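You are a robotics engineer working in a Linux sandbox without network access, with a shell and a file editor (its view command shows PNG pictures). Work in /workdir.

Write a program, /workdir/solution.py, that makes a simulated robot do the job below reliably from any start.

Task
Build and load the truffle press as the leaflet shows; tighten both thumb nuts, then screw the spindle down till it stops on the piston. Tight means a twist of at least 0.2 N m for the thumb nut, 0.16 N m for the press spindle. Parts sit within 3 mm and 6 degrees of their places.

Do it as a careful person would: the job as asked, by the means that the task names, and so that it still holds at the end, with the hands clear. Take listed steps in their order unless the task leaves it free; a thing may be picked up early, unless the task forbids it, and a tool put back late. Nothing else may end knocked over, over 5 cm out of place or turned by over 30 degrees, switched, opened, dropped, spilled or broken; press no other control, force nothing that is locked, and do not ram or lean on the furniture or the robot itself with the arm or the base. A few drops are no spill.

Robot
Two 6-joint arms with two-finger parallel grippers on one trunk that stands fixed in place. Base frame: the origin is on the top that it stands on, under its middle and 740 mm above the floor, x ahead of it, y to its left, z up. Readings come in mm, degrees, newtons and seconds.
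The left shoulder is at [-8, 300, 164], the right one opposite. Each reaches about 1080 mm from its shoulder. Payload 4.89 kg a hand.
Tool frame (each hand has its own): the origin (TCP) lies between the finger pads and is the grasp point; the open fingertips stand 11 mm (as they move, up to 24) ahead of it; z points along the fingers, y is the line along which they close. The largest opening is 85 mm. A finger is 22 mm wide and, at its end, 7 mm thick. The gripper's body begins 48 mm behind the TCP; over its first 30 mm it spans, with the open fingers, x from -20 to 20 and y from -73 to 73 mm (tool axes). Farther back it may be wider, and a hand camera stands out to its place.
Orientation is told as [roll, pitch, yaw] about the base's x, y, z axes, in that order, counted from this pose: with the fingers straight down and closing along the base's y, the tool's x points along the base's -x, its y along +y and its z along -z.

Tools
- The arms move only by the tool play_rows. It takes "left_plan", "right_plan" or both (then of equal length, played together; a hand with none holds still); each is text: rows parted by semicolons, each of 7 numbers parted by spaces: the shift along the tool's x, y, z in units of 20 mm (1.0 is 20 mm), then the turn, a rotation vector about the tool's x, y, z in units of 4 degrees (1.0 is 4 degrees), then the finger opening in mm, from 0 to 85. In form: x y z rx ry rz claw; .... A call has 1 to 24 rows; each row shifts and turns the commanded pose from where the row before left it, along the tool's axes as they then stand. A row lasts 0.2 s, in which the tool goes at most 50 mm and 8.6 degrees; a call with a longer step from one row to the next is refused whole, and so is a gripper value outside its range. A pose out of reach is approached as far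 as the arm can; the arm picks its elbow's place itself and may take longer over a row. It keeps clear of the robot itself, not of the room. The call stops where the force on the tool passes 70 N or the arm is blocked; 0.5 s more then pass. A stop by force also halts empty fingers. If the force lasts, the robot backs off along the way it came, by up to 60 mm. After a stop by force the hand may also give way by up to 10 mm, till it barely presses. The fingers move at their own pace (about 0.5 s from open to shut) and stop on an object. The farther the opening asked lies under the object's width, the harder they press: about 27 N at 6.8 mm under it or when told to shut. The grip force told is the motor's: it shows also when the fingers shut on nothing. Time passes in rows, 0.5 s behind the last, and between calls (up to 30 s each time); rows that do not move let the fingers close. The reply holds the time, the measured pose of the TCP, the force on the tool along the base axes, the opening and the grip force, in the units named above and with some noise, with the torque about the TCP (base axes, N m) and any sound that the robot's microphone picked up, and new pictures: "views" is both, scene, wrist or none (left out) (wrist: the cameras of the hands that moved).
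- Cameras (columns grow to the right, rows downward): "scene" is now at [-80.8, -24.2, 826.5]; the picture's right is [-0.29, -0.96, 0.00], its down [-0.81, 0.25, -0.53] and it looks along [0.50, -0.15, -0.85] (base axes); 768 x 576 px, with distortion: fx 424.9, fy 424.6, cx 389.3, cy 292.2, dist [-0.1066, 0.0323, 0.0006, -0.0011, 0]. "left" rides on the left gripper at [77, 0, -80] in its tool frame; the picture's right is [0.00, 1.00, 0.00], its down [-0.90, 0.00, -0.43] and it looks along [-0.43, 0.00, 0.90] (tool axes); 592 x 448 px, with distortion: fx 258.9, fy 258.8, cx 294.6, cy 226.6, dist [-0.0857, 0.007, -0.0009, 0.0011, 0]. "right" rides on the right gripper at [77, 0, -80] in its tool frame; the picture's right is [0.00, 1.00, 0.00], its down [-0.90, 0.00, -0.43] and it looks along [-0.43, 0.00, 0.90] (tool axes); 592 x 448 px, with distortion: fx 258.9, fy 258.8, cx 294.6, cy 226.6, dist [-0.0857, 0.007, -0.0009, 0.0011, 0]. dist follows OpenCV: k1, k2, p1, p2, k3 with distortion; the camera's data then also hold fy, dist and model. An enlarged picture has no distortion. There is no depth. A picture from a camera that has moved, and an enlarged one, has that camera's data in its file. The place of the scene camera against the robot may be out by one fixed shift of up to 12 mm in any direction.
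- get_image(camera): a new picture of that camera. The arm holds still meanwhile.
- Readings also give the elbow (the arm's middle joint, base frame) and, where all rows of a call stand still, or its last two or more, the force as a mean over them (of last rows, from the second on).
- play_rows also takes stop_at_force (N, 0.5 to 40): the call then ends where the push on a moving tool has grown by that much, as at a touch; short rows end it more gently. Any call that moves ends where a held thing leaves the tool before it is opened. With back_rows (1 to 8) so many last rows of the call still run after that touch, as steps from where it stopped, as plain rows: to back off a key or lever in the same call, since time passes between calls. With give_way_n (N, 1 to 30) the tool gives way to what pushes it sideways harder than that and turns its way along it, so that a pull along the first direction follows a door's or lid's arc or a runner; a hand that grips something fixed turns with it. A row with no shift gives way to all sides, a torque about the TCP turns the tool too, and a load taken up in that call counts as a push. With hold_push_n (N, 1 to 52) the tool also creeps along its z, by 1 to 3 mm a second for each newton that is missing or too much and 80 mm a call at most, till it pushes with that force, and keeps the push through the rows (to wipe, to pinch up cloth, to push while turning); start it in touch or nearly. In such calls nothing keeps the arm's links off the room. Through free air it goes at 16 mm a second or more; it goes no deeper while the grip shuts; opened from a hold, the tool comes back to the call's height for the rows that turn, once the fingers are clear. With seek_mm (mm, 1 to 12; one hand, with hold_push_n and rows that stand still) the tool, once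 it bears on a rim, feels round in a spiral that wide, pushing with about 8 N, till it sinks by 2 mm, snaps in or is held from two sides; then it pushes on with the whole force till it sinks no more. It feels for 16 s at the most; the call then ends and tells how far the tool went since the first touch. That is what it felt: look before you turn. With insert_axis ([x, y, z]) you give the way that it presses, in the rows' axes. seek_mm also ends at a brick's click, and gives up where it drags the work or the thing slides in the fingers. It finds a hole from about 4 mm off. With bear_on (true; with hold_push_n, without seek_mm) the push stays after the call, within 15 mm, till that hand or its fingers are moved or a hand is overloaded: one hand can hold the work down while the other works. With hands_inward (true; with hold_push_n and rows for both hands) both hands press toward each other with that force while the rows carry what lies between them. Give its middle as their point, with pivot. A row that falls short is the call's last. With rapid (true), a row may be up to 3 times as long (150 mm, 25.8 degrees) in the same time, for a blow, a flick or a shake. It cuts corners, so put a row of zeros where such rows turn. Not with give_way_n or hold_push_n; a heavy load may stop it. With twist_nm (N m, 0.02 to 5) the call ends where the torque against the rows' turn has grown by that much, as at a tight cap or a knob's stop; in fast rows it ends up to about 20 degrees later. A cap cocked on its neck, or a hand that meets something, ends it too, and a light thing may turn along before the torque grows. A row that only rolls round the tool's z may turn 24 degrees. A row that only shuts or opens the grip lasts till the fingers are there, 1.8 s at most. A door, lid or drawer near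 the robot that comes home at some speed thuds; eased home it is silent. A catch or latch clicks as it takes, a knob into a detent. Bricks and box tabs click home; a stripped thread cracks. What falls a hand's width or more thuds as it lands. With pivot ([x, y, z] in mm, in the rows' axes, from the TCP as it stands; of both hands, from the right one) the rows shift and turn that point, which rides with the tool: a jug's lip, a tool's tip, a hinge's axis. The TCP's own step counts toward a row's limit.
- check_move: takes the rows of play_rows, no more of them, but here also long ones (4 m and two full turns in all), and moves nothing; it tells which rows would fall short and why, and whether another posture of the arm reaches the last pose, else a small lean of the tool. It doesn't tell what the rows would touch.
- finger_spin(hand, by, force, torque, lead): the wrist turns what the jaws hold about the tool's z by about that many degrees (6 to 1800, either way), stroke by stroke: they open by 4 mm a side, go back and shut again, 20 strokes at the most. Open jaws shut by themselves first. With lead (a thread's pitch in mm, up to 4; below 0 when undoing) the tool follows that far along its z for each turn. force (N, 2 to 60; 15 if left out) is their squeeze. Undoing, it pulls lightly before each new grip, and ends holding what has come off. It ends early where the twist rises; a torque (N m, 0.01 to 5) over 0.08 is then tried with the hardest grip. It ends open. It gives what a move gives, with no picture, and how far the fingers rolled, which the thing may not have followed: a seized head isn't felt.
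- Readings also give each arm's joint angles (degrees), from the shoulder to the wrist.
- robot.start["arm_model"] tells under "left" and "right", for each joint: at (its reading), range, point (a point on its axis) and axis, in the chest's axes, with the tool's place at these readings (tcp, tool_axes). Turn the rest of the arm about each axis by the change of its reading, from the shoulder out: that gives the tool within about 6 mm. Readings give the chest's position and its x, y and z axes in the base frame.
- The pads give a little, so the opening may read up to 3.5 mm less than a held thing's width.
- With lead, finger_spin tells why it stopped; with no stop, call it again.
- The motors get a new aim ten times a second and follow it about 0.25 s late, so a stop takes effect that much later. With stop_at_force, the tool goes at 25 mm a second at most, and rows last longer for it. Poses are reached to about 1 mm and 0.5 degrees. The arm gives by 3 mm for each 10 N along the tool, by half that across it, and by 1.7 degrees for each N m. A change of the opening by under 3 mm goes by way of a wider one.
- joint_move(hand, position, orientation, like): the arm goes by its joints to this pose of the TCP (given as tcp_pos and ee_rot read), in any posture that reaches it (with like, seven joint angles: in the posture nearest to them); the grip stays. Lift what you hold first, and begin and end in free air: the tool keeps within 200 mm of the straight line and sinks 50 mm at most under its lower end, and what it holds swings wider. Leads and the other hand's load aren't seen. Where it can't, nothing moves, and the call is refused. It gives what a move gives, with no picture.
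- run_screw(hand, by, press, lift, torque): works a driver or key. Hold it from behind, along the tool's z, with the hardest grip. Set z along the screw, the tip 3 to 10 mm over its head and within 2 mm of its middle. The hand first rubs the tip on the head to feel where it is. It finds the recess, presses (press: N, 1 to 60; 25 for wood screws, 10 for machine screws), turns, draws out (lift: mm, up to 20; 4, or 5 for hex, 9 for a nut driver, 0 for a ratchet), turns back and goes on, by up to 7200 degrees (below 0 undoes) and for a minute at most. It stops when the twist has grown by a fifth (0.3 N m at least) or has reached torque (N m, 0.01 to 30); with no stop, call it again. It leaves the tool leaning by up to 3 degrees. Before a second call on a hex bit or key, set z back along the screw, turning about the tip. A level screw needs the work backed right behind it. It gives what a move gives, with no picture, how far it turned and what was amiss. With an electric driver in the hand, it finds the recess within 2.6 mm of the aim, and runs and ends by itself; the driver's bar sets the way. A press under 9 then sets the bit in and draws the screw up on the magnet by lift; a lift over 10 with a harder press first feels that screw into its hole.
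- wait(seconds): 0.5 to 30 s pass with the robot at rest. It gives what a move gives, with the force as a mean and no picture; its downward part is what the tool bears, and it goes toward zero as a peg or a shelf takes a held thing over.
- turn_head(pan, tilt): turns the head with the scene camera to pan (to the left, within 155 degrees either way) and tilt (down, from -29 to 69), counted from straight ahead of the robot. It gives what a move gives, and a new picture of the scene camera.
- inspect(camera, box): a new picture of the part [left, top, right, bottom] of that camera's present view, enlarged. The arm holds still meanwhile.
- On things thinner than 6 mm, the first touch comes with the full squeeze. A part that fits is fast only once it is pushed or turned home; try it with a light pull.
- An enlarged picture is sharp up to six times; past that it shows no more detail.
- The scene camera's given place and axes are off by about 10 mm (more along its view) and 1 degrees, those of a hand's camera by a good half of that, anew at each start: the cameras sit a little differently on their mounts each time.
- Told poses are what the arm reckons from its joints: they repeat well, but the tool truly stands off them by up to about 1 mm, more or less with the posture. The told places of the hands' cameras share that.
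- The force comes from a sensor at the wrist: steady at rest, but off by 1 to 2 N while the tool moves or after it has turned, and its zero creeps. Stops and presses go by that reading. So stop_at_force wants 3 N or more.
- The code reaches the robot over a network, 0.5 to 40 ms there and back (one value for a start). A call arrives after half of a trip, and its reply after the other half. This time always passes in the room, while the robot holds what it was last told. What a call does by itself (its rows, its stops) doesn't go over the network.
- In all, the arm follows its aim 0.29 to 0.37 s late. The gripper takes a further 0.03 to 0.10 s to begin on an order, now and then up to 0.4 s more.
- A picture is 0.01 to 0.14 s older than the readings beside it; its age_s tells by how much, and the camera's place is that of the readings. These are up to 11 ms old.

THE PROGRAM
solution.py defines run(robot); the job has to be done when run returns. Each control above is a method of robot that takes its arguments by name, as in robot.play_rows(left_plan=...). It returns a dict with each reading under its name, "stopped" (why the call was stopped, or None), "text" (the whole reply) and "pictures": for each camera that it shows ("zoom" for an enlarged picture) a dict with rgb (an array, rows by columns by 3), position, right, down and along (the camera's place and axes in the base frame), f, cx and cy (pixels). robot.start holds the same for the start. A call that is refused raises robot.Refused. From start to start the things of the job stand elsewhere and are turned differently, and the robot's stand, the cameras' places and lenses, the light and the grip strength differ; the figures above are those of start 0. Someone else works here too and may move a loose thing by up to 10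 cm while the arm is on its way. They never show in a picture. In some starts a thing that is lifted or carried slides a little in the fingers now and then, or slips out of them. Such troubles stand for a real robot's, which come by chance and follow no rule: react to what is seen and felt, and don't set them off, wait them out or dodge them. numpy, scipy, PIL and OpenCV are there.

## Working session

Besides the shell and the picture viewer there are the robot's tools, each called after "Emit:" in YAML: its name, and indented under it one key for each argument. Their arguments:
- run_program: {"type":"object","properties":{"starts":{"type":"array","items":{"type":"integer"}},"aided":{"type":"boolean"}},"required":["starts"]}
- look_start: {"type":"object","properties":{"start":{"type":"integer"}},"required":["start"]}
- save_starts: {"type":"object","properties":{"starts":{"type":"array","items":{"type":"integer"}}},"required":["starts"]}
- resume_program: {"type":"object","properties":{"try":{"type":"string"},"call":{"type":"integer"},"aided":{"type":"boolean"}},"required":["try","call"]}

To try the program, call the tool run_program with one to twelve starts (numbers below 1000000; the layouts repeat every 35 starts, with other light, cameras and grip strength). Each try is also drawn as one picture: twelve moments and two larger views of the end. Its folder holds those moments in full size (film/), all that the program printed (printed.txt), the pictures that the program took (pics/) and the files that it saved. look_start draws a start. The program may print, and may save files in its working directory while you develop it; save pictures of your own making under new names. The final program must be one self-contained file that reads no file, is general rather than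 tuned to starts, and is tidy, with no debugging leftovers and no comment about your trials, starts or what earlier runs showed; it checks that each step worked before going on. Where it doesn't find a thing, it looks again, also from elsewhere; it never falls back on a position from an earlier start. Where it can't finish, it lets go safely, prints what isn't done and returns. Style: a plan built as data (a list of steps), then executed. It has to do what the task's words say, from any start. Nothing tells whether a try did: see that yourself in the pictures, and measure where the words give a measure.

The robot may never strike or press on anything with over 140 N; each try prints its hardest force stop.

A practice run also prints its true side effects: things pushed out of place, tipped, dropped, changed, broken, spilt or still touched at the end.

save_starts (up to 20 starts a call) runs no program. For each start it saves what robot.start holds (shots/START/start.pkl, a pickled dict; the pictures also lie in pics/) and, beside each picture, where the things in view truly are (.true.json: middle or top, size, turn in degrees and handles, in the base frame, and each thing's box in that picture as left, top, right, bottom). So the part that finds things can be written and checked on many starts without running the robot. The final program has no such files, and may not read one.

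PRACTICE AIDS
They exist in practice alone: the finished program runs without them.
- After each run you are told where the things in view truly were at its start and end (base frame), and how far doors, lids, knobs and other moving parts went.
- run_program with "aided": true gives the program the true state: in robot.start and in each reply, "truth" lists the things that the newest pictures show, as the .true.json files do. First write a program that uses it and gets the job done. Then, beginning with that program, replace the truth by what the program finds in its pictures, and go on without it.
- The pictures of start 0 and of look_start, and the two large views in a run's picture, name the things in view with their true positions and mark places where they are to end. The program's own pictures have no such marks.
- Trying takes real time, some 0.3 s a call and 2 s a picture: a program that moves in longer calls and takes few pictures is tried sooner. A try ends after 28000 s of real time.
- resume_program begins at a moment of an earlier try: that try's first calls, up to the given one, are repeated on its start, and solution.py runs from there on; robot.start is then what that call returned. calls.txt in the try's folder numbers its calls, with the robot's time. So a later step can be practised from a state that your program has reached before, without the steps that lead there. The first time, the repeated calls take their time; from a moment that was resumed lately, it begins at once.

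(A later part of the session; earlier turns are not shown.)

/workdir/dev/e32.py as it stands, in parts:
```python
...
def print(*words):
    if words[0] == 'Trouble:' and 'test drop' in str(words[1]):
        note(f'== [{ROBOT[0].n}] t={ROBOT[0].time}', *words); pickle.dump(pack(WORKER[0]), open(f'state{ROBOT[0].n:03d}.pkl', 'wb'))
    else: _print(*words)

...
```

Emit:
run_program:
  starts: [175,177,178,179,180,182]

```text
start 175: the program ran to its end; ended at 1164 s after 445 calls; force stops 0; side effects: none; picture: runs/044_start175/film.png
truly, at the start (base frame, mm): press frame middle [390.0, -255.0, 95.0], turned -90.0 degrees; catch cup middle [151.0, -152.0, 13.0], turned 70.0 degrees; die holder middle [376.0, -77.0, 9.0], turned -14.0 degrees; brass die middle [179.0, -250.0, 8.0], turned -42.0 degrees; press barrel middle [523.0, -171.0, 40.0], turned 106.0 degrees; chilled paste roll middle [482.0, -272.0, 29.0], turned -120.0 degrees; press piston middle [285.0, -214.0, 12.0], turned -15.0 degrees; press crossbar middle [222.0, -376.0, 7.0], turned 51.0 degrees; thumb nut middle [494.0, -510.0, 8.0], turned 49.0 degrees; thumb nut middle [335.0, -498.0, 8.0], turned 156.0 degrees; press spindle middle [362.0, -400.0, 16.0], turned -33.0 degrees; fountain auger middle [450.0, 35.0, 88.0], turned -90.0 degrees; auger holder middle [450.0, 35.0, 30.0], turned -90.0 degrees; fountain tower middle [428.0, 135.0, 70.0], turned -90.0 degrees; small white board middle [523.0, -70.0, 2.0], turned -90.0 degrees; medium fountain tier middle [325.0, 45.0, 15.0], turned -90.0 degrees
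truly, at the end (base frame, mm): press frame middle [389.0, -255.0, 95.0], turned -90.0 degrees; catch cup middle [389.0, -255.0, 29.0], turned 161.0 degrees; die holder middle [389.0, -255.0, 65.0], turned -90.0 degrees; press barrel middle [389.0, -255.0, 104.0], turned -164.0 degrees; chilled paste roll middle [391.0, -255.0, 105.0], turned 129.0 degrees; press piston middle [390.0, -255.0, 146.0], turned 75.0 degrees; press crossbar middle [389.0, -256.0, 173.0], turned -90.0 degrees; thumb nut middle [389.0, -307.0, 188.0], turned 28.0 degrees; thumb nut middle [389.0, -203.0, 188.0], turned -108.0 degrees; press spindle middle [389.0, -256.0, 205.0], turned 177.0 degrees; fountain base middle [353.0, 270.0, 41.0], turned -90.0 degrees; fountain tower middle [428.0, 135.0, 70.0], turned -90.0 degrees; leaflet middle [689.0, 270.0, 133.0], turned -90.0 degrees; small fountain tier middle [265.0, 150.0, 13.0], turned -90.0 degrees; spindle holder middle [460.0, -425.0, 20.0], turned -90.0 degrees; fountain auger middle [450.0, 35.0, 88.0], turned -90.0 degrees
Done: left hand out of the way
Done: parts found
Done: frame within reach
Trouble: something is in the way of the fingers at the cup
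Done: catch cup in the ring
Done: die holder over the posts
Done: die in its holder
Done: barrel on the die
Done: paste roll in the barrel
Done: piston on the roll
Done: crossbar on the posts
Done: first thumb nut on its stud
Done: first thumb nut tight
Trouble: what the hand held has slipped out
Done: second thumb nut on its stud
Done: second thumb nut tight
Done: spindle in the crossbar
Done: spindle down on the piston

start 177: the program ran to its end; ended at 1010 s after 352 calls; force stops 0; side effects: none; picture: runs/044_start177/film.png
truly, at the start (base frame, mm): press frame middle [399.0, -246.0, 95.0], turned 77.0 degrees; catch cup middle [226.0, -293.0, 13.0], turned -63.0 degrees; die holder middle [394.0, -106.0, 9.0], turned 1.0 degrees; brass die middle [277.0, -59.0, 8.0], turned -133.0 degrees; press barrel middle [528.0, -173.0, 40.0], turned -88.0 degrees; chilled paste roll middle [553.0, -30.0, 32.0], turned 50.0 degrees; press piston middle [549.0, -326.0, 12.0], turned -72.0 degrees; press crossbar middle [322.0, -416.0, 7.0], turned 109.0 degrees; thumb nut middle [408.0, -492.0, 8.0], turned 45.0 degrees; thumb nut middle [205.0, -468.0, 8.0], turned 77.0 degrees; press spindle middle [548.0, -488.0, 16.0], turned -86.0 degrees; fountain auger middle [450.0, 35.0, 88.0], turned -90.0 degrees; auger holder middle [450.0, 35.0, 30.0], turned -90.0 degrees; medium fountain tier middle [325.0, 45.0, 15.0], turned -90.0 degrees; fountain tower middle [428.0, 135.0, 70.0], turned -90.0 degrees; small white board middle [522.0, -71.0, 2.0], turned -98.0 degrees
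truly, at the end (base frame, mm): press frame middle [398.0, -246.0, 95.0], turned 77.0 degrees; catch cup middle [398.0, -245.0, 29.0], turned 123.0 degrees; die holder middle [399.0, -246.0, 65.0], turned -103.0 degrees; brass die middle [399.0, -245.0, 68.0], turned -38.0 degrees; press barrel middle [399.0, -246.0, 104.0], turned -51.0 degrees; chilled paste roll middle [399.0, -245.0, 105.0], turned 129.0 degrees; press piston middle [399.0, -246.0, 146.0], turned 2.0 degrees; press crossbar middle [399.0, -246.0, 173.0], turned -103.0 degrees; thumb nut middle [387.0, -296.0, 188.0], turned -29.0 degrees; thumb nut middle [410.0, -195.0, 188.0], turned 8.0 degrees; press spindle middle [399.0, -246.0, 205.0], turned 106.0 degrees; fountain base middle [353.0, 270.0, 41.0], turned -90.0 degrees; fountain tower middle [428.0, 135.0, 70.0], turned -90.0 degrees; leaflet middle [689.0, 270.0, 133.0], turned -90.0 degrees; fountain auger middle [450.0, 35.0, 88.0], turned -90.0 degrees; leaflet middle [694.0, -255.0, 133.0], turned -90.0 degrees
Done: left hand out of the way
Done: parts found
Done: frame within reach
Done: catch cup in the ring
Done: die holder over the posts
Done: die in its holder
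Done: barrel on the die
Done: paste roll in the barrel
Done: piston on the roll
Done: crossbar on the posts
Done: first thumb nut on its stud
Done: first thumb nut tight
Done: second thumb nut on its stud
Done: second thumb nut tight
Done: spindle in the crossbar
Done: spindle down on the piston

start 178: the program ran to its end; ended at 1125 s after 393 calls; force stops 0; side effects: none; picture: runs/044_start178/film.png
truly, at the start (base frame, mm): press frame middle [493.0, -510.0, 95.0], turned 10.0 degrees; catch cup middle [337.0, -621.0, 13.0], turned 98.0 degrees; die holder middle [385.0, -265.0, 9.0], turned 1.0 degrees; brass die middle [254.0, -351.0, 8.0], turned -90.0 degrees; press barrel middle [536.0, -361.0, 40.0], turned 131.0 degrees; chilled paste roll middle [330.0, -350.0, 29.0], turned -107.0 degrees; press piston middle [122.0, -638.0, 12.0], turned 97.0 degrees; press crossbar middle [225.0, -465.0, 7.0], turned -5.0 degrees; thumb nut middle [255.0, -414.0, 8.0], turned -171.0 degrees; thumb nut middle [128.0, -543.0, 8.0], turned 150.0 degrees; press spindle middle [327.0, -471.0, 16.0], turned 108.0 degrees; fountain auger middle [450.0, -165.0, 88.0], turned -90.0 degrees; fountain tower middle [428.0, -65.0, 70.0], turned -90.0 degrees; auger holder middle [450.0, -165.0, 30.0], turned -90.0 degrees; fountain base middle [353.0, 70.0, 41.0], turned -90.0 degrees; leaflet middle [689.0, 70.0, 133.0], turned -90.0 degrees
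truly, at the end (base frame, mm): press frame middle [492.0, -508.0, 95.0], turned 10.0 degrees; die holder middle [493.0, -509.0, 65.0], turned 10.0 degrees; brass die middle [493.0, -509.0, 68.0], turned -60.0 degrees; press barrel middle [494.0, -509.0, 104.0], turned 141.0 degrees; chilled paste roll middle [494.0, -508.0, 105.0], turned -94.0 degrees; press piston middle [494.0, -509.0, 146.0], turned -43.0 degrees; press crossbar middle [492.0, -509.0, 173.0], turned -169.0 degrees; thumb nut middle [441.0, -518.0, 188.0], turned 83.0 degrees; thumb nut middle [544.0, -499.0, 188.0], turned -158.0 degrees; press spindle middle [492.0, -509.0, 205.0], turned 98.0 degrees; leaflet middle [694.0, -455.0, 133.0], turned -90.0 degrees; spindle holder middle [460.0, -625.0, 20.0], turned -90.0 degrees
Done: left hand out of the way
Done: parts found
Done: frame within reach
Done: catch cup in the ring
Done: die holder over the posts
Done: die in its holder
Done: barrel on the die
Done: paste roll in the barrel
Done: piston on the roll
Done: crossbar on the posts
Done: first thumb nut on its stud
Done: first thumb nut tight
Done: second thumb nut on its stud
Done: second thumb nut tight
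Done: spindle in the crossbar
Done: spindle down on the piston

start 179: the program ran to its end; ended at 1002 s after 337 calls; force stops 0; side effects: none; picture: runs/044_start179/film.png
truly, at the start (base frame, mm): press frame middle [390.0, -255.0, 95.0], turned -90.0 degrees; catch cup middle [235.0, -204.0, 13.0], turned -156.0 degrees; die holder middle [380.0, -91.0, 9.0], turned 10.0 degrees; brass die middle [224.0, -65.0, 8.0], turned 106.0 degrees; press barrel middle [495.0, -347.0, 40.0], turned -49.0 degrees; chilled paste roll middle [610.0, -12.0, 29.0], turned -107.0 degrees; press piston middle [495.0, -232.0, 12.0], turned -102.0 degrees; press crossbar middle [408.0, -493.0, 7.0], turned -4.0 degrees; thumb nut middle [399.0, -435.0, 8.0], turned 101.0 degrees; thumb nut middle [345.0, -367.0, 8.0], turned 104.0 degrees; press spindle middle [278.0, -417.0, 16.0], turned 164.0 degrees; fountain auger middle [450.0, 35.0, 88.0], turned -90.0 degrees; auger holder middle [450.0, 35.0, 30.0], turned -90.0 degrees; gift box lid middle [430.0, -735.0, 30.0], turned -90.0 degrees; medium fountain tier middle [325.0, 45.0, 15.0], turned -90.0 degrees; fountain tower middle [428.0, 135.0, 70.0], turned -90.0 degrees
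truly, at the end (base frame, mm): press frame middle [388.0, -255.0, 95.0], turned -90.0 degrees; catch cup middle [388.0, -254.0, 29.0], turned -35.0 degrees; die holder middle [389.0, -255.0, 65.0], turned 91.0 degrees; brass die middle [388.0, -254.0, 68.0], turned -134.0 degrees; press barrel middle [389.0, -254.0, 104.0], turned 32.0 degrees; chilled paste roll middle [390.0, -254.0, 105.0], turned -102.0 degrees; press piston middle [389.0, -255.0, 146.0], turned -161.0 degrees; press crossbar middle [389.0, -255.0, 173.0], turned 91.0 degrees; thumb nut middle [389.0, -307.0, 188.0], turned 167.0 degrees; thumb nut middle [388.0, -203.0, 188.0], turned -86.0 degrees; press spindle middle [389.0, -255.0, 205.0], turned 59.0 degrees; fountain base middle [353.0, 270.0, 41.0], turned -90.0 degrees; fountain tower middle [428.0, 135.0, 70.0], turned -90.0 degrees; leaflet middle [689.0, 270.0, 133.0], turned -90.0 degrees; spindle holder middle [460.0, -425.0, 20.0], turned -90.0 degrees; small fountain tier middle [265.0, 150.0, 13.0], turned -90.0 degrees
Done: left hand out of the way
Done: parts found
Done: frame within reach
Done: catch cup in the ring
Done: die holder over the posts
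Done: die in its holder
Done: barrel on the die
Done: paste roll in the barrel
Done: piston on the roll
Done: crossbar on the posts
Done: first thumb nut on its stud
Done: first thumb nut tight
Done: second thumb nut on its stud
Done: second thumb nut tight
Done: spindle in the crossbar
Done: spindle down on the piston

start 180: the program ran to its end; ended at 1096 s after 377 calls; force stops 0; side effects: none; picture: runs/044_start180/film.png
truly, at the start (base frame, mm): press frame middle [475.0, -293.0, 95.0], turned -5.0 degrees; catch cup middle [201.0, -238.0, 13.0], turned -29.0 degrees; die holder middle [352.0, -67.0, 9.0], turned -17.0 degrees; brass die middle [165.0, -89.0, 8.0], turned -26.0 degrees; press barrel middle [320.0, -176.0, 40.0], turned 134.0 degrees; chilled paste roll middle [532.0, 56.0, 29.0], turned 27.0 degrees; press piston middle [543.0, -474.0, 12.0], turned 97.0 degrees; press crossbar middle [378.0, -494.0, 7.0], turned 114.0 degrees; thumb nut middle [267.0, -336.0, 8.0], turned 35.0 degrees; thumb nut middle [193.0, -333.0, 8.0], turned -64.0 degrees; press spindle middle [467.0, -462.0, 16.0], turned -81.0 degrees; fountain auger middle [450.0, 35.0, 88.0], turned -90.0 degrees; auger holder middle [450.0, 35.0, 30.0], turned -90.0 degrees; small white board middle [523.0, -70.0, 2.0], turned -90.0 degrees; gift box lid middle [430.0, -735.0, 30.0], turned -90.0 degrees; fountain tower middle [428.0, 135.0, 70.0], turned -90.0 degrees
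truly, at the end (base frame, mm): press frame middle [475.0, -293.0, 95.0], turned -5.0 degrees; catch cup middle [476.0, -293.0, 29.0], turned -54.0 degrees; die holder middle [475.0, -292.0, 65.0], turned 175.0 degrees; press barrel middle [475.0, -292.0, 104.0], turned 125.0 degrees; chilled paste roll middle [473.0, -292.0, 105.0], turned -10.0 degrees; press piston middle [475.0, -292.0, 146.0], turned -39.0 degrees; press crossbar middle [475.0, -292.0, 173.0], turned -5.0 degrees; thumb nut middle [423.0, -288.0, 188.0], turned 100.0 degrees; thumb nut middle [527.0, -297.0, 188.0], turned 146.0 degrees; press spindle middle [475.0, -292.0, 205.0], turned 53.0 degrees; fountain base middle [353.0, 270.0, 41.0], turned -90.0 degrees; leaflet middle [683.0, -213.0, 133.0], turned -90.0 degrees; fountain tower middle [428.0, 135.0, 70.0], turned -90.0 degrees; spindle holder middle [460.0, -425.0, 20.0], turned -90.0 degrees; leaflet middle [689.0, 270.0, 133.0], turned -90.0 degrees; small fountain tier middle [265.0, 150.0, 13.0], turned -90.0 degrees
Done: left hand out of the way
Done: parts found
Done: frame within reach
Done: catch cup in the ring
Done: die holder over the posts
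Done: die in its holder
Done: barrel on the die
Done: paste roll in the barrel
Done: piston on the roll
Done: crossbar on the posts
Done: first thumb nut on its stud
Done: first thumb nut tight
Done: second thumb nut on its stud
Done: second thumb nut tight
Done: spindle in the crossbar
Done: spindle down on the piston

start 182: the program ran to its end; ended at 1053 s after 353 calls; force stops 0; side effects: none; picture: runs/044_start182/film.png
truly, at the start (base frame, mm): press frame middle [380.0, -243.0, 95.0], turned 85.0 degrees; catch cup middle [260.0, -381.0, 13.0], turned 128.0 degrees; die holder middle [391.0, -61.0, 9.0], turned 17.0 degrees; brass die middle [236.0, -93.0, 8.0], turned -11.0 degrees; press barrel middle [639.0, 30.0, 40.0], turned 101.0 degrees; chilled paste roll middle [246.0, -293.0, 29.0], turned -55.0 degrees; press piston middle [100.0, -226.0, 12.0], turned 28.0 degrees; press crossbar middle [524.0, -148.0, 7.0], turned 73.0 degrees; thumb nut middle [476.0, -246.0, 8.0], turned 9.0 degrees; thumb nut middle [504.0, -300.0, 8.0], turned -131.0 degrees; press spindle middle [395.0, -401.0, 16.0], turned -139.0 degrees; fountain auger middle [450.0, 85.0, 88.0], turned -90.0 degrees; auger holder middle [450.0, 85.0, 30.0], turned -90.0 degrees; small white board middle [523.0, -20.0, 2.0], turned -90.0 degrees; fountain tower middle [428.0, 185.0, 70.0], turned -90.0 degrees; medium fountain tier middle [325.0, 95.0, 15.0], turned -90.0 degrees
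truly, at the end (base frame, mm): press frame middle [379.0, -243.0, 95.0], turned 86.0 degrees; catch cup middle [379.0, -243.0, 29.0], turned 4.0 degrees; die holder middle [379.0, -244.0, 65.0], turned -94.0 degrees; brass die middle [380.0, -243.0, 68.0], turned 104.0 degrees; press barrel middle [379.0, -244.0, 104.0], turned 119.0 degrees; chilled paste roll middle [378.0, -243.0, 105.0], turned -14.0 degrees; press piston middle [379.0, -244.0, 146.0], turned -49.0 degrees; press crossbar middle [380.0, -244.0, 173.0], turned -94.0 degrees; thumb nut middle [376.0, -295.0, 188.0], turned 79.0 degrees; thumb nut middle [383.0, -191.0, 188.0], turned -74.0 degrees; press spindle middle [380.0, -244.0, 205.0], turned 65.0 degrees; fountain base middle [353.0, 320.0, 41.0], turned -90.0 degrees; fountain tower middle [428.0, 185.0, 70.0], turned -90.0 degrees; small fountain tier middle [265.0, 200.0, 13.0], turned -90.0 degrees; leaflet middle [689.0, 320.0, 133.0], turned -90.0 degrees; fountain auger middle [450.0, 85.0, 88.0], turned -90.0 degrees
Done: left hand out of the way
Done: parts found
Done: frame within reach
Done: catch cup in the ring
Done: die holder over the posts
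Done: die in its holder
Done: barrel on the die
Done: paste roll in the barrel
Done: piston on the roll
Done: crossbar on the posts
Done: first thumb nut on its stud
Done: first thumb nut tight
Done: second thumb nut on its stud
Done: second thumb nut tight
Done: spindle in the crossbar
Done: spindle down on the piston
```

```bash
cd /workdir; cmp solution.py dev/old/solution_044.py && echo same; ls runs | tail -8; ls runs/044_start175; sed -n 1,400p runs/044_start175/calls.txt | cut -c1-200 | grep -n -i -E 'stop|left the' | head -40
```

```text
same
043_start60
043_start68
044_start175
044_start177
044_start178
044_start179
044_start180
044_start182
calls.txt
film
film.png
pics
printed.txt
solution.py
```

View /workdir/runs/044_start175/film.png

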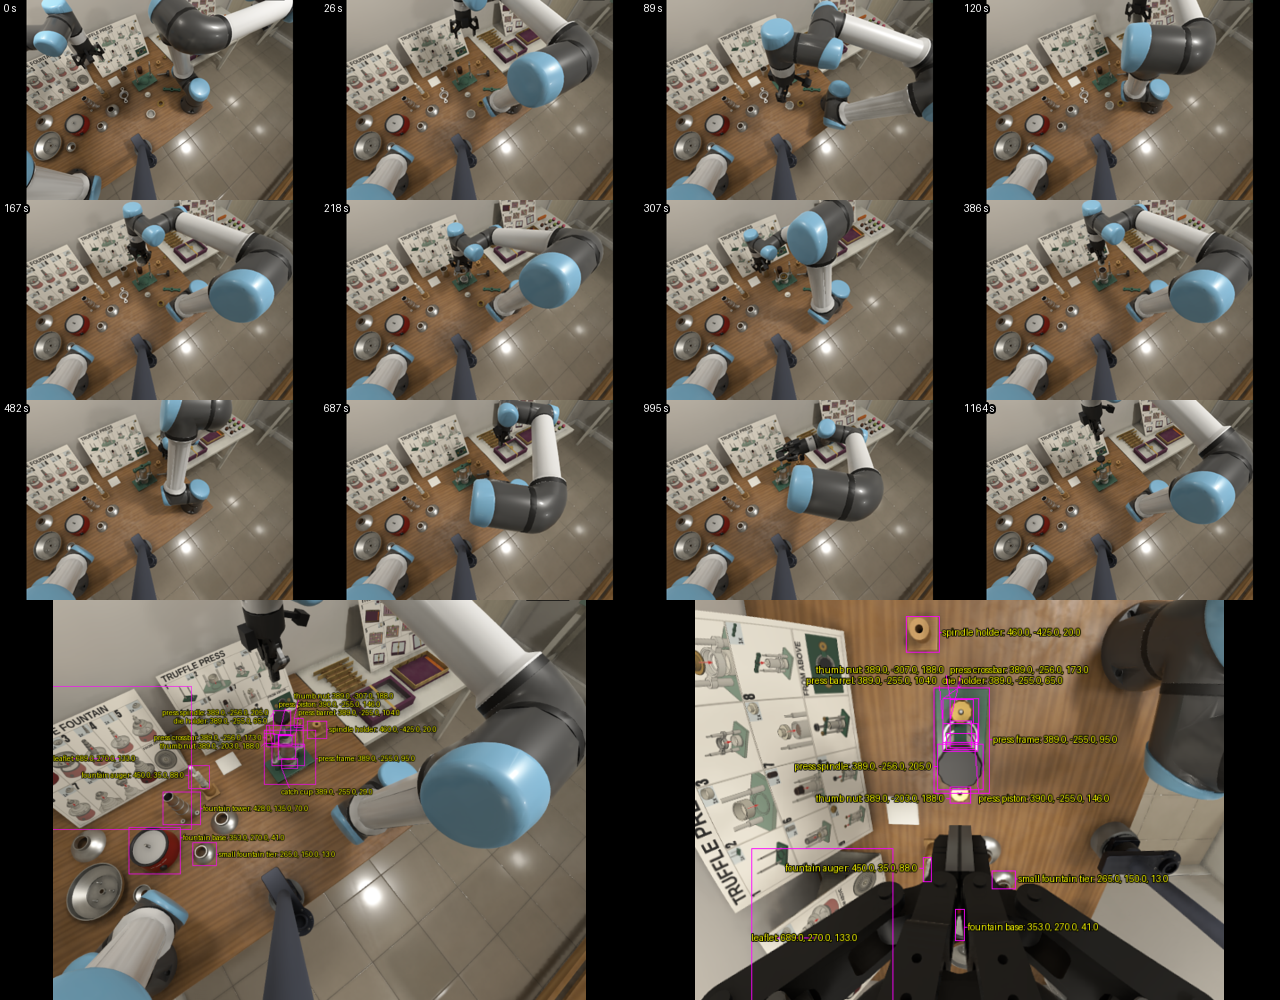

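```bash
cd /workdir; sed -n 15,60p runs/044_start175/calls.txt | cut -c1-170; ls runs/044_start175/pics | head -80; ls runs/044_start178/film; cat dev/mont.py | head -30
```

```text
15 19.4 s get_image
16 19.5 s check_move
17 22.3 s play_rows
18 22.3 s get_image
19 22.4 s check_move
20 25.9 s play_rows
21 25.9 s get_image
22 26.0 s check_move
23 31.5 s play_rows
24 32.7 s play_rows
25 32.7 s get_image
26 32.9 s check_move
27 36.9 s play_rows
28 36.9 s get_image
29 37.0 s check_move
30 39.8 s play_rows
31 39.8 s get_image
32 40.0 s check_move
33 44.2 s play_rows
34 44.2 s get_image
35 44.3 s check_move
36 47.1 s play_rows
37 47.1 s get_image
38 77.1 s check_move
39 80.7 s play_rows
40 80.7 s check_move
41 80.8 s inspect
42 81.0 s check_move
43 82.4 s play_rows
44 84.1 s play_rows
45 84.1 s check_move
46 86.7 s play_rows
47 86.8 s check_move
48 88.8 s play_rows
49 91.2 s play_rows
50 91.2 s get_image
51 91.3 s check_move
52 94.1 s play_rows
53 94.2 s get_image
54 94.3 s check_move
55 98.5 s play_rows
56 98.5 s get_image
57 98.7 s check_move
58 101.5 s play_rows
59 101.5 s get_image
60 101.7 s check_move
000_left.json
000_left.png
000_right.json
000_right.png
000_scene.json
000_scene.png
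003_scene.json
003_scene.png
006_right.json
006_right.png
010_right.json
010_right.png
013_right.json
013_right.png
017_right.json
017_right.png
020_right.json
020_right.png
024_right.json
024_right.png
029_right.json
029_right.png
033_right.json
033_right.png
036_right.json
036_right.png
040_right.json
040_right.png
043_right.json
043_right.png
048_zoom.json
048_zoom.png
059_right.json
059_right.png
063_right.json
063_right.png
066_right.json
066_right.png
070_right.json
070_right.png
073_right.json
073_right.png
078_right.json
078_right.png
081_right.json
081_right.png
085_right.json
085_right.png
088_right.json
088_right.png
092_right.json
092_right.png
095_right.json
095_right.png
101_zoom.json
101_zoom.png
110_zoom.json
110_zoom.png
111_zoom.json
111_zoom.png
121_zoom.json
121_zoom.png
127_zoom.json
127_zoom.png
135_zoom.json
135_zoom.png
136_zoom.json
136_zoom.png
149_zoom.json
149_zoom.png
154_zoom.json
154_zoom.png
171_zoom.json
171_zoom.png
180_zoom.json
180_zoom.png
181_zoom.json
181_zoom.png
192_zoom.json
192_zoom.png
00_0s.png
01_27s.png
02_91s.png
03_118s.png
04_149s.png
05_210s.png
06_265s.png
07_372s.png
08_463s.png
09_679s.png
10_1017s.png
11_1125s.png
import sys, os
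from PIL import Image, ImageDraw
def mont(paths, out, cols=3, scale=1.0):
    ims=[Image.open(p).convert('RGB') for p in paths]
    w=int(max(i.width for i in ims)*scale); h=int(max(i.height for i in ims)*scale)
    rows=(len(ims)+cols-1)//cols
    W=Image.new('RGB',(w*cols,h*rows))
    for k,(i,p) in enumerate(zip(ims,paths)):
        i=i.resize((int(i.width*scale),int(i.height*scale)),Image.LANCZOS)
        ImageDraw.Draw(i).text((3,3),os.path.basename(p),fill=(255,255,0))
        W.paste(i,((k%cols)*w,(k//cols)*h))
    W.save(out)
if __name__=='__main__':
    mont(sys.argv[4:], sys.argv[1], int(sys.argv[2]), float(sys.argv[3]))
```

View /workdir/runs/044_start178/film.png

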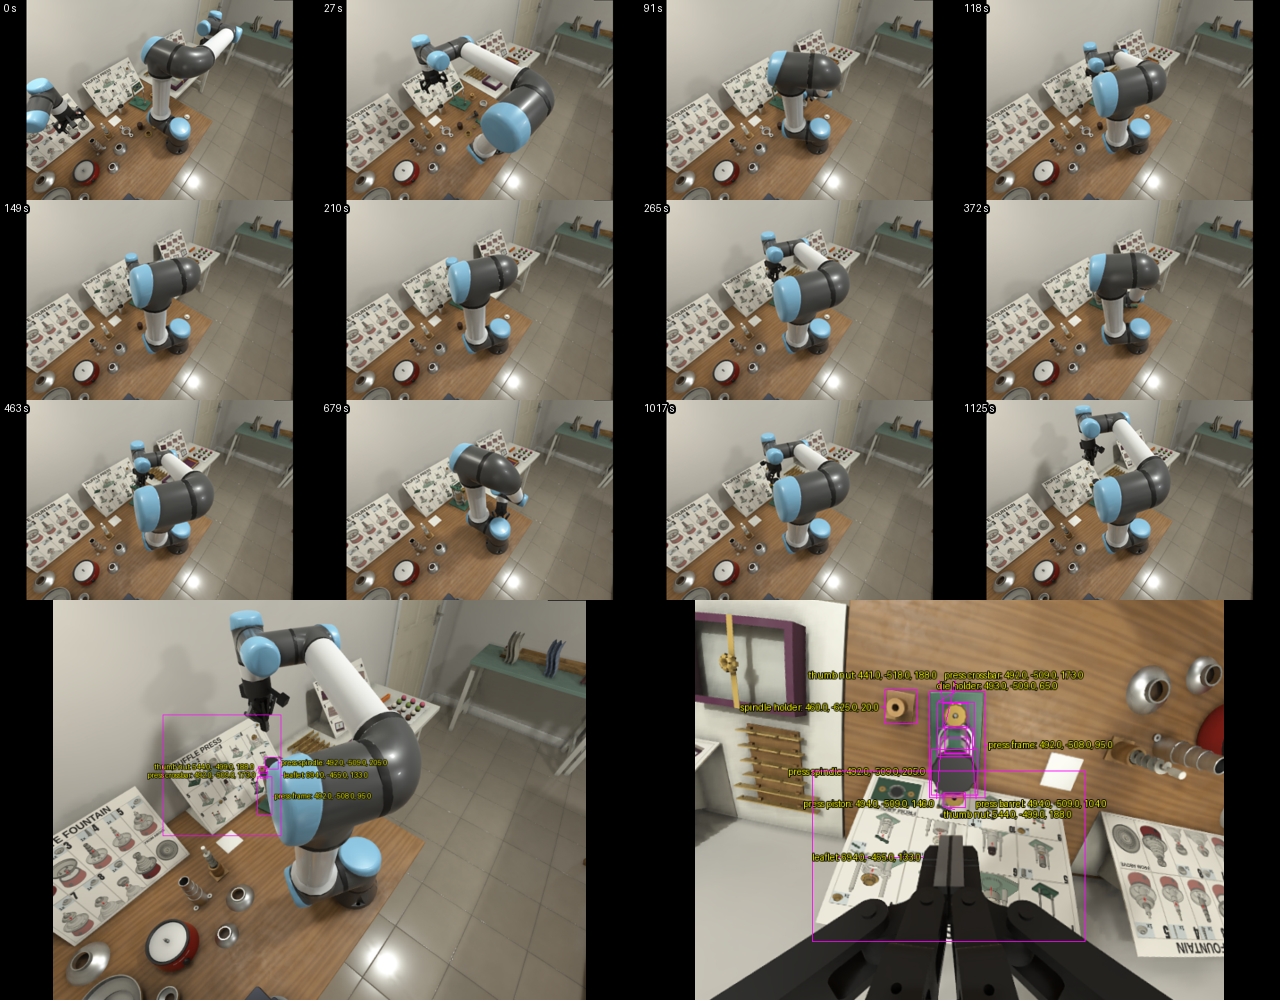

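```bash
cd /workdir; ls runs/044_start178/pics/*zoom.png | head -14 | xargs -n1 basename | tr '\n' ' '; echo; ls runs/044_start180/pics/*zoom.png | head -20 | xargs -n1 basename | tr '\n' ' '; echo; python3 dev/mont.py /tmp/m1.png 6 0.42 $(ls runs/044_start178/pics/*zoom.png | head -12) $(ls runs/044_start180/pics/*zoom.png | sed -n 9,14p) $(ls runs/044_start175/pics/*zoom.png | sed -n '1,2p;12,15p'); python3 -c "
from PIL import Image; print(Image.open('/tmp/m1.png').size)"
```

```text
050_zoom.png 059_zoom.png 060_zoom.png 070_zoom.png 076_zoom.png 084_zoom.png 086_zoom.png 100_zoom.png 106_zoom.png 123_zoom.png 131_zoom.png 132_zoom.png 141_zoom.png 147_zoom.png 
048_zoom.png 067_zoom.png 077_zoom.png 078_zoom.png 087_zoom.png 093_zoom.png 102_zoom.png 103_zoom.png 114_zoom.png 121_zoom.png 129_zoom.png 130_zoom.png 142_zoom.png 147_zoom.png 155_zoom.png 156_zoom.png 165_zoom.png 169_zoom.png 177_zoom.png 178_zoom.png 
(1488, 756)
```

View /tmp/m1.png

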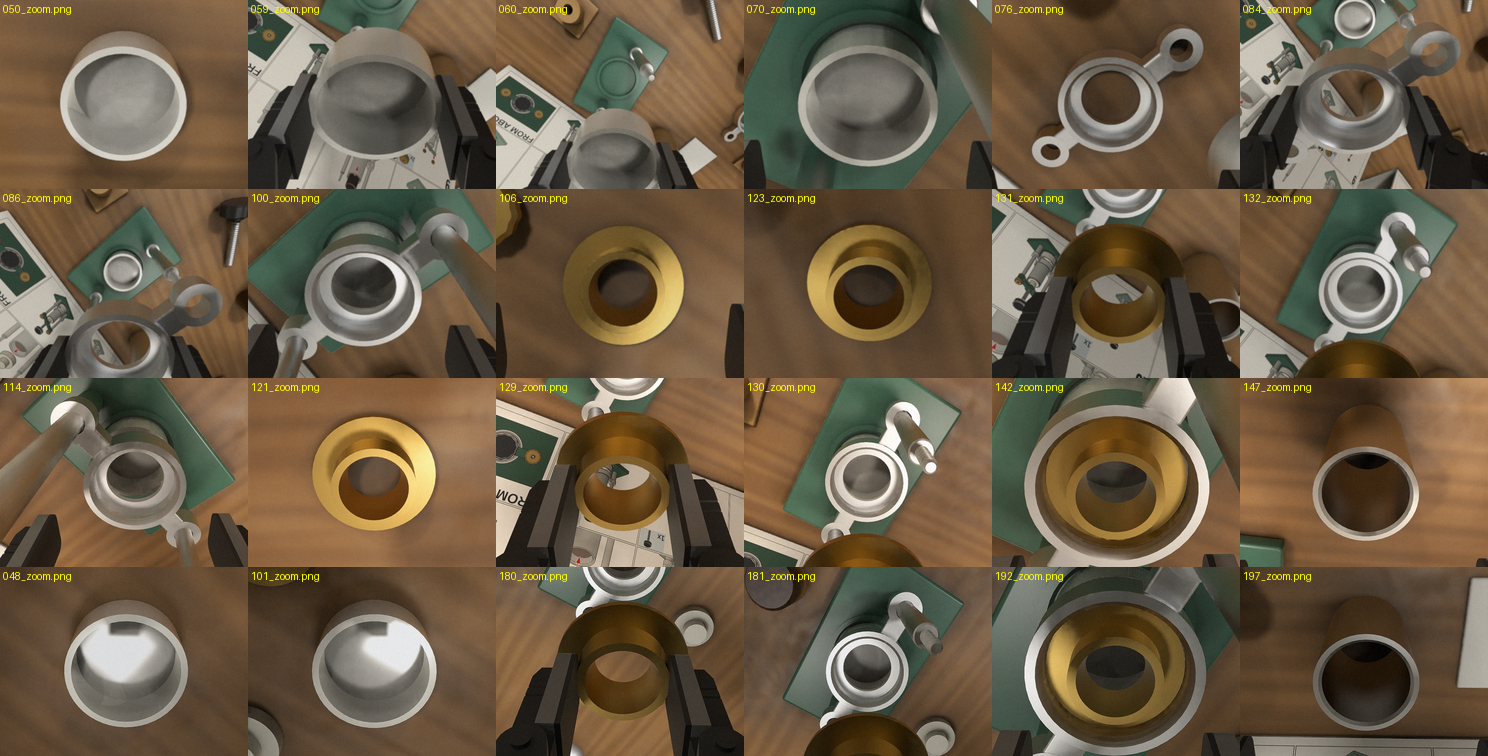

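Emit:
run_program:
  starts: [183,184,187,189,191,192]

```text
start 183: the program ran to its end; ended at 1017 s after 359 calls; force stops 0; side effects: none; picture: runs/045_start183/film.png
truly, at the start (base frame, mm): press frame middle [390.0, -255.0, 95.0], turned -90.0 degrees; catch cup middle [160.0, -229.0, 13.0], turned 117.0 degrees; die holder middle [362.0, -85.0, 9.0], turned -3.0 degrees; brass die middle [163.0, -130.0, 8.0], turned 152.0 degrees; press barrel middle [295.0, -189.0, 40.0], turned -101.0 degrees; chilled paste roll middle [518.0, -11.0, 31.0], turned -23.0 degrees; press piston middle [273.0, -263.0, 12.0], turned -114.0 degrees; press crossbar middle [502.0, -206.0, 7.0], turned 93.0 degrees; thumb nut middle [357.0, -390.0, 8.0], turned 130.0 degrees; thumb nut middle [234.0, -438.0, 8.0], turned -145.0 degrees; press spindle middle [550.0, -446.0, 16.0], turned 25.0 degrees; fountain auger middle [450.0, 35.0, 88.0], turned -90.0 degrees; spindle holder middle [460.0, -425.0, 20.0], turned -90.0 degrees; auger holder middle [450.0, 35.0, 30.0], turned -90.0 degrees; medium fountain tier middle [325.0, 45.0, 15.0], turned -90.0 degrees; fountain tower middle [428.0, 135.0, 70.0], turned -90.0 degrees
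truly, at the end (base frame, mm): press frame middle [389.0, -255.0, 95.0], turned -90.0 degrees; catch cup middle [389.0, -254.0, 29.0], turned -72.0 degrees; die holder middle [389.0, -255.0, 65.0], turned -90.0 degrees; brass die middle [389.0, -254.0, 68.0], turned -90.0 degrees; press barrel middle [389.0, -255.0, 104.0], turned -12.0 degrees; chilled paste roll middle [391.0, -256.0, 105.0], turned -33.0 degrees; press piston middle [389.0, -254.0, 146.0], turned -22.0 degrees; press crossbar middle [389.0, -255.0, 173.0], turned 90.0 degrees; thumb nut middle [389.0, -307.0, 188.0], turned -76.0 degrees; thumb nut middle [389.0, -203.0, 188.0], turned 14.0 degrees; press spindle middle [389.0, -255.0, 205.0], turned 137.0 degrees; fountain base middle [353.0, 270.0, 41.0], turned -90.0 degrees; fountain tower middle [428.0, 135.0, 70.0], turned -90.0 degrees; leaflet middle [689.0, 270.0, 133.0], turned -90.0 degrees; small fountain tier middle [265.0, 150.0, 13.0], turned -90.0 degrees; spindle holder middle [460.0, -425.0, 20.0], turned -90.0 degrees
Done: left hand out of the way
Done: parts found
Done: frame within reach
Done: catch cup in the ring
Done: die holder over the posts
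Done: die in its holder
Done: barrel on the die
Done: paste roll in the barrel
Done: piston on the roll
Done: crossbar on the posts
Done: first thumb nut on its stud
Done: first thumb nut tight
Done: second thumb nut on its stud
Done: second thumb nut tight
Done: spindle in the crossbar
Done: spindle down on the piston

start 184: the program ran to its end; ended at 1123 s after 400 calls; force stops 0; side effects: none; picture: runs/045_start184/film.png
truly, at the start (base frame, mm): press frame middle [340.0, -255.0, 95.0], turned -90.0 degrees; catch cup middle [160.0, -155.0, 13.0], turned -154.0 degrees; die holder middle [339.0, -94.0, 9.0], turned 9.0 degrees; brass die middle [121.0, -20.0, 8.0], turned -30.0 degrees; press barrel middle [497.0, -187.0, 40.0], turned -86.0 degrees; chilled paste roll middle [476.0, -70.0, 33.0], turned 93.0 degrees; press piston middle [466.0, -276.0, 12.0], turned 133.0 degrees; press crossbar middle [152.0, -293.0, 7.0], turned 116.0 degrees; thumb nut middle [265.0, -406.0, 8.0], turned 166.0 degrees; thumb nut middle [391.0, -487.0, 8.0], turned 4.0 degrees; press spindle middle [389.0, -398.0, 16.0], turned -85.0 degrees; gift box lid middle [380.0, -735.0, 30.0], turned -90.0 degrees; fountain auger middle [400.0, 35.0, 88.0], turned -90.0 degrees; auger holder middle [400.0, 35.0, 30.0], turned -90.0 degrees; short card divider middle [508.0, -690.0, 15.0], turned -90.0 degrees; fountain tower middle [378.0, 135.0, 70.0], turned -90.0 degrees
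truly, at the end (base frame, mm): press frame middle [333.0, -272.0, 95.0], turned -85.0 degrees; catch cup middle [333.0, -270.0, 29.0], turned -27.0 degrees; die holder middle [333.0, -272.0, 65.0], turned 95.0 degrees; brass die middle [333.0, -271.0, 68.0], turned -114.0 degrees; press barrel middle [334.0, -273.0, 104.0], turned 12.0 degrees; chilled paste roll middle [333.0, -275.0, 105.0], turned 82.0 degrees; press piston middle [334.0, -272.0, 146.0], turned -168.0 degrees; press crossbar middle [333.0, -272.0, 173.0], turned 95.0 degrees; thumb nut middle [329.0, -220.0, 188.0], turned 125.0 degrees; thumb nut middle [338.0, -323.0, 188.0], turned 153.0 degrees; press spindle middle [333.0, -272.0, 205.0], turned -21.0 degrees; fountain base middle [303.0, 270.0, 41.0], turned -90.0 degrees; leaflet middle [639.0, 270.0, 133.0], turned -90.0 degrees; fountain tower middle [378.0, 135.0, 70.0], turned -90.0 degrees; spindle holder middle [410.0, -425.0, 20.0], turned -90.0 degrees; small fountain tier middle [215.0, 150.0, 13.0], turned -90.0 degrees
Done: left hand out of the way
Done: parts found
Done: frame within reach
Done: catch cup in the ring
Done: die holder over the posts
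Done: die in its holder
Done: barrel on the die
Done: paste roll in the barrel
Done: piston on the roll
Trouble: what the hand held has slipped out
Done: crossbar on the posts
Done: first thumb nut on its stud
Done: first thumb nut tight
Done: second thumb nut on its stud
Done: second thumb nut tight
Done: spindle in the crossbar
Done: spindle down on the piston

start 187: the program ran to its end; ended at 1062 s after 366 calls; force stops 0; side effects: none; picture: runs/045_start187/film.png
truly, at the start (base frame, mm): press frame middle [390.0, -455.0, 95.0], turned -90.0 degrees; catch cup middle [237.0, -423.0, 13.0], turned 0.0 degrees; die holder middle [156.0, -246.0, 9.0], turned -108.0 degrees; brass die middle [250.0, -526.0, 8.0], turned 99.0 degrees; press barrel middle [366.0, -289.0, 40.0], turned -22.0 degrees; chilled paste roll middle [550.0, -326.0, 33.0], turned -65.0 degrees; press piston middle [141.0, -665.0, 12.0], turned -133.0 degrees; press crossbar middle [259.0, -640.0, 7.0], turned 73.0 degrees; thumb nut middle [337.0, -575.0, 8.0], turned 150.0 degrees; thumb nut middle [549.0, -598.0, 8.0], turned 9.0 degrees; press spindle middle [503.0, -468.0, 16.0], turned 160.0 degrees; leaflet middle [689.0, 70.0, 133.0], turned -90.0 degrees; fountain auger middle [450.0, -165.0, 88.0], turned -90.0 degrees; fountain tower middle [428.0, -65.0, 70.0], turned -90.0 degrees; auger holder middle [450.0, -165.0, 30.0], turned -90.0 degrees; fountain base middle [353.0, 70.0, 41.0], turned -90.0 degrees
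truly, at the end (base frame, mm): press frame middle [389.0, -454.0, 95.0], turned -90.0 degrees; die holder middle [390.0, -454.0, 65.0], turned -90.0 degrees; press barrel middle [390.0, -454.0, 104.0], turned 68.0 degrees; chilled paste roll middle [388.0, -453.0, 105.0], turned 27.0 degrees; press piston middle [390.0, -454.0, 146.0], turned -43.0 degrees; press crossbar middle [390.0, -455.0, 173.0], turned -90.0 degrees; thumb nut middle [389.0, -402.0, 188.0], turned 152.0 degrees; thumb nut middle [389.0, -506.0, 188.0], turned 69.0 degrees; press spindle middle [390.0, -455.0, 205.0], turned 72.0 degrees; spindle holder middle [460.0, -625.0, 20.0], turned -90.0 degrees; fountain auger middle [450.0, -165.0, 88.0], turned -90.0 degrees; leaflet middle [699.0, -476.0, 133.0], turned -89.0 degrees; small white board middle [521.0, -320.0, 2.0], turned -92.0 degrees
Done: left hand out of the way
Done: parts found
Done: frame within reach
Done: catch cup in the ring
Done: die holder over the posts
Done: die in its holder
Done: barrel on the die
Done: paste roll in the barrel
Done: piston on the roll
Done: crossbar on the posts
Done: first thumb nut on its stud
Done: first thumb nut tight
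Done: second thumb nut on its stud
Done: second thumb nut tight
Done: spindle in the crossbar
Done: spindle down on the piston

start 189: the program ran to its end; ended at 1098 s after 389 calls; force stops 0; side effects: none; picture: runs/045_start189/film.png
truly, at the start (base frame, mm): press frame middle [390.0, -255.0, 95.0], turned -90.0 degrees; catch cup middle [159.0, -242.0, 13.0], turned -170.0 degrees; die holder middle [362.0, -99.0, 9.0], turned -18.0 degrees; brass die middle [93.0, -59.0, 8.0], turned -171.0 degrees; press barrel middle [517.0, -250.0, 40.0], turned 72.0 degrees; chilled paste roll middle [548.0, -124.0, 33.0], turned 77.0 degrees; press piston middle [179.0, -60.0, 12.0], turned -58.0 degrees; press crossbar middle [330.0, -448.0, 7.0], turned -103.0 degrees; thumb nut middle [227.0, -281.0, 8.0], turned -125.0 degrees; thumb nut middle [400.0, -400.0, 8.0], turned -176.0 degrees; press spindle middle [224.0, -398.0, 16.0], turned -121.0 degrees; fountain auger middle [450.0, 35.0, 88.0], turned -90.0 degrees; spindle holder middle [460.0, -425.0, 20.0], turned -90.0 degrees; auger holder middle [450.0, 35.0, 30.0], turned -90.0 degrees; short card divider middle [558.0, -690.0, 15.0], turned -90.0 degrees; medium fountain tier middle [325.0, 45.0, 15.0], turned -90.0 degrees
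truly, at the end (base frame, mm): press frame middle [389.0, -255.0, 95.0], turned -90.0 degrees; catch cup middle [389.0, -254.0, 29.0], turned -19.0 degrees; die holder middle [390.0, -255.0, 65.0], turned -89.0 degrees; press barrel middle [389.0, -255.0, 104.0], turned 162.0 degrees; chilled paste roll middle [389.0, -256.0, 105.0], turned 170.0 degrees; press piston middle [390.0, -255.0, 146.0], turned 32.0 degrees; press crossbar middle [389.0, -254.0, 173.0], turned -89.0 degrees; thumb nut middle [389.0, -203.0, 188.0], turned -6.0 degrees; thumb nut middle [390.0, -307.0, 188.0], turned 81.0 degrees; press spindle middle [389.0, -254.0, 205.0], turned -100.0 degrees; fountain base middle [353.0, 270.0, 41.0], turned -90.0 degrees; fountain tower middle [428.0, 135.0, 70.0], turned -90.0 degrees; leaflet middle [689.0, 270.0, 133.0], turned -90.0 degrees; spindle holder middle [460.0, -425.0, 20.0], turned -90.0 degrees; small fountain tier middle [265.0, 150.0, 13.0], turned -90.0 degrees; fountain auger middle [450.0, 35.0, 88.0], turned -90.0 degrees
Done: left hand out of the way
Done: parts found
Done: frame within reach
Done: catch cup in the ring
Done: die holder over the posts
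Trouble: what the hand held has slipped out
Done: die in its holder
Done: barrel on the die
Done: paste roll in the barrel
Done: piston on the roll
Done: crossbar on the posts
Done: first thumb nut on its stud
Done: first thumb nut tight
Done: second thumb nut on its stud
Done: second thumb nut tight
Done: spindle in the crossbar
Done: spindle down on the piston

start 191: the program ran to its end; ended at 1051 s after 377 calls; force stops 0; side effects: none; picture: runs/045_start191/film.png
truly, at the start (base frame, mm): press frame middle [390.0, -205.0, 95.0], turned -90.0 degrees; catch cup middle [92.0, -134.0, 13.0], turned -131.0 degrees; die holder middle [394.0, -26.0, 9.0], turned -180.0 degrees; brass die middle [522.0, -120.0, 8.0], turned 31.0 degrees; press barrel middle [525.0, -209.0, 40.0], turned -27.0 degrees; chilled paste roll middle [551.0, 88.0, 29.0], turned 115.0 degrees; press piston middle [548.0, -361.0, 12.0], turned 68.0 degrees; press crossbar middle [386.0, -407.0, 7.0], turned 84.0 degrees; thumb nut middle [254.0, -85.0, 8.0], turned 59.0 degrees; thumb nut middle [200.0, -323.0, 8.0], turned -141.0 degrees; press spindle middle [295.0, -276.0, 16.0], turned -121.0 degrees; fountain auger middle [450.0, 85.0, 88.0], turned -90.0 degrees; leaflet middle [694.0, -205.0, 133.0], turned -90.0 degrees; small white board middle [523.0, -20.0, 2.0], turned -90.0 degrees; gift box lid middle [430.0, -685.0, 30.0], turned -90.0 degrees; auger holder middle [450.0, 85.0, 30.0], turned -90.0 degrees
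truly, at the end (base frame, mm): press frame middle [389.0, -205.0, 95.0], turned -90.0 degrees; catch cup middle [388.0, -205.0, 29.0], turned -11.0 degrees; die holder middle [389.0, -205.0, 65.0], turned -90.0 degrees; brass die middle [389.0, -205.0, 68.0], turned 90.0 degrees; press barrel middle [389.0, -205.0, 104.0], turned 63.0 degrees; chilled paste roll middle [388.0, -204.0, 105.0], turned 172.0 degrees; press piston middle [388.0, -205.0, 146.0], turned 159.0 degrees; press crossbar middle [389.0, -205.0, 173.0], turned -90.0 degrees; thumb nut middle [388.0, -257.0, 188.0], turned 124.0 degrees; thumb nut middle [389.0, -153.0, 188.0], turned -100.0 degrees; press spindle middle [389.0, -205.0, 205.0], turned -166.0 degrees; fountain base middle [353.0, 320.0, 41.0], turned -90.0 degrees; fountain tower middle [428.0, 185.0, 70.0], turned -90.0 degrees; small fountain tier middle [265.0, 200.0, 13.0], turned -90.0 degrees; leaflet middle [689.0, 320.0, 133.0], turned -90.0 degrees; fountain auger middle [450.0, 85.0, 88.0], turned -90.0 degrees
Done: left hand out of the way
Done: parts found
Done: frame within reach
Done: catch cup in the ring
Trouble: the fingers missed the holder
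Done: die holder over the posts
Done: die in its holder
Done: barrel on the die
Done: paste roll in the barrel
Done: piston on the roll
Done: crossbar on the posts
Done: first thumb nut on its stud
Done: first thumb nut tight
Done: second thumb nut on its stud
Done: second thumb nut tight
Done: spindle in the crossbar
Done: spindle down on the piston

start 192: the program ran to its end; ended at 1066 s after 377 calls; force stops 0; side effects: none; picture: runs/045_start192/film.png
truly, at the start (base frame, mm): press frame middle [368.0, -449.0, 95.0], turned -90.0 degrees; catch cup middle [503.0, -207.0, 13.0], turned 141.0 degrees; die holder middle [166.0, -38.0, 9.0], turned 35.0 degrees; brass die middle [197.0, -151.0, 8.0], turned 138.0 degrees; press barrel middle [416.0, -192.0, 40.0], turned -100.0 degrees; chilled paste roll middle [380.0, -103.0, 33.0], turned 14.0 degrees; press piston middle [184.0, -342.0, 12.0], turned 19.0 degrees; press crossbar middle [243.0, -468.0, 7.0], turned -67.0 degrees; thumb nut middle [543.0, -491.0, 8.0], turned -112.0 degrees; thumb nut middle [312.0, -279.0, 8.0], turned -150.0 degrees; press spindle middle [517.0, -397.0, 16.0], turned 62.0 degrees; fountain auger middle [450.0, 35.0, 88.0], turned -90.0 degrees; auger holder middle [450.0, 35.0, 30.0], turned -90.0 degrees; small white board middle [408.0, -98.0, 2.0], turned -65.0 degrees; fountain tower middle [428.0, 135.0, 70.0], turned -90.0 degrees; medium fountain tier middle [325.0, 45.0, 15.0], turned -90.0 degrees
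truly, at the end (base frame, mm): press frame middle [368.0, -449.0, 95.0], turned -91.0 degrees; catch cup middle [368.0, -448.0, 29.0], turned 121.0 degrees; die holder middle [368.0, -448.0, 65.0], turned 89.0 degrees; press barrel middle [368.0, -448.0, 104.0], turned -60.0 degrees; chilled paste roll middle [368.0, -448.0, 105.0], turned 99.0 degrees; press piston middle [368.0, -448.0, 146.0], turned -30.0 degrees; press crossbar middle [368.0, -449.0, 173.0], turned -91.0 degrees; thumb nut middle [368.0, -397.0, 188.0], turned 27.0 degrees; thumb nut middle [367.0, -501.0, 188.0], turned -89.0 degrees; press spindle middle [368.0, -449.0, 205.0], turned -159.0 degrees; fountain base middle [353.0, 270.0, 41.0], turned -90.0 degrees; fountain tower middle [428.0, 135.0, 70.0], turned -90.0 degrees; spindle holder middle [460.0, -425.0, 20.0], turned -90.0 degrees; leaflet middle [689.0, 270.0, 133.0], turned -90.0 degrees; small fountain tier middle [265.0, 150.0, 13.0], turned -90.0 degrees
Done: left hand out of the way
Done: parts found
Done: frame within reach
Done: catch cup in the ring
Done: die holder over the posts
Done: die in its holder
Done: barrel on the die
Done: paste roll in the barrel
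Done: piston on the roll
Done: crossbar on the posts
Done: first thumb nut on its stud
Done: first thumb nut tight
Done: second thumb nut on its stud
Done: second thumb nut tight
Done: spindle in the crossbar
Done: spindle down on the piston
```

```bash
cd /workdir; ls runs/045_start184/pics/*zoom.png | xargs -n1 basename | tr '\n' ' '; echo; python3 dev/mont.py /tmp/m2.png 7 0.36 $(ls runs/045_start184/pics/*zoom.png); python3 -c "
from PIL import Image; print(Image.open('/tmp/m2.png').size)"
```

```text
048_zoom.png 058_zoom.png 059_zoom.png 072_zoom.png 077_zoom.png 086_zoom.png 087_zoom.png 097_zoom.png 103_zoom.png 111_zoom.png 112_zoom.png 122_zoom.png 128_zoom.png 136_zoom.png 137_zoom.png 145_zoom.png 149_zoom.png 157_zoom.png 158_zoom.png 166_zoom.png 170_zoom.png 178_zoom.png 179_zoom.png 186_zoom.png 190_zoom.png 243_zoom.png 251_zoom.png 252_zoom.png 265_zoom.png 266_zoom.png 278_zoom.png 279_zoom.png 286_zoom.png 292_zoom.png 300_zoom.png 301_zoom.png 307_zoom.png 314_zoom.png 340_zoom.png 356_zoom.png 363_zoom.png 364_zoom.png 371_zoom.png 377_zoom.png 403_zoom.png 411_zoom.png 412_zoom.png 420_zoom.png 426_zoom.png 
(1491, 1134)
```

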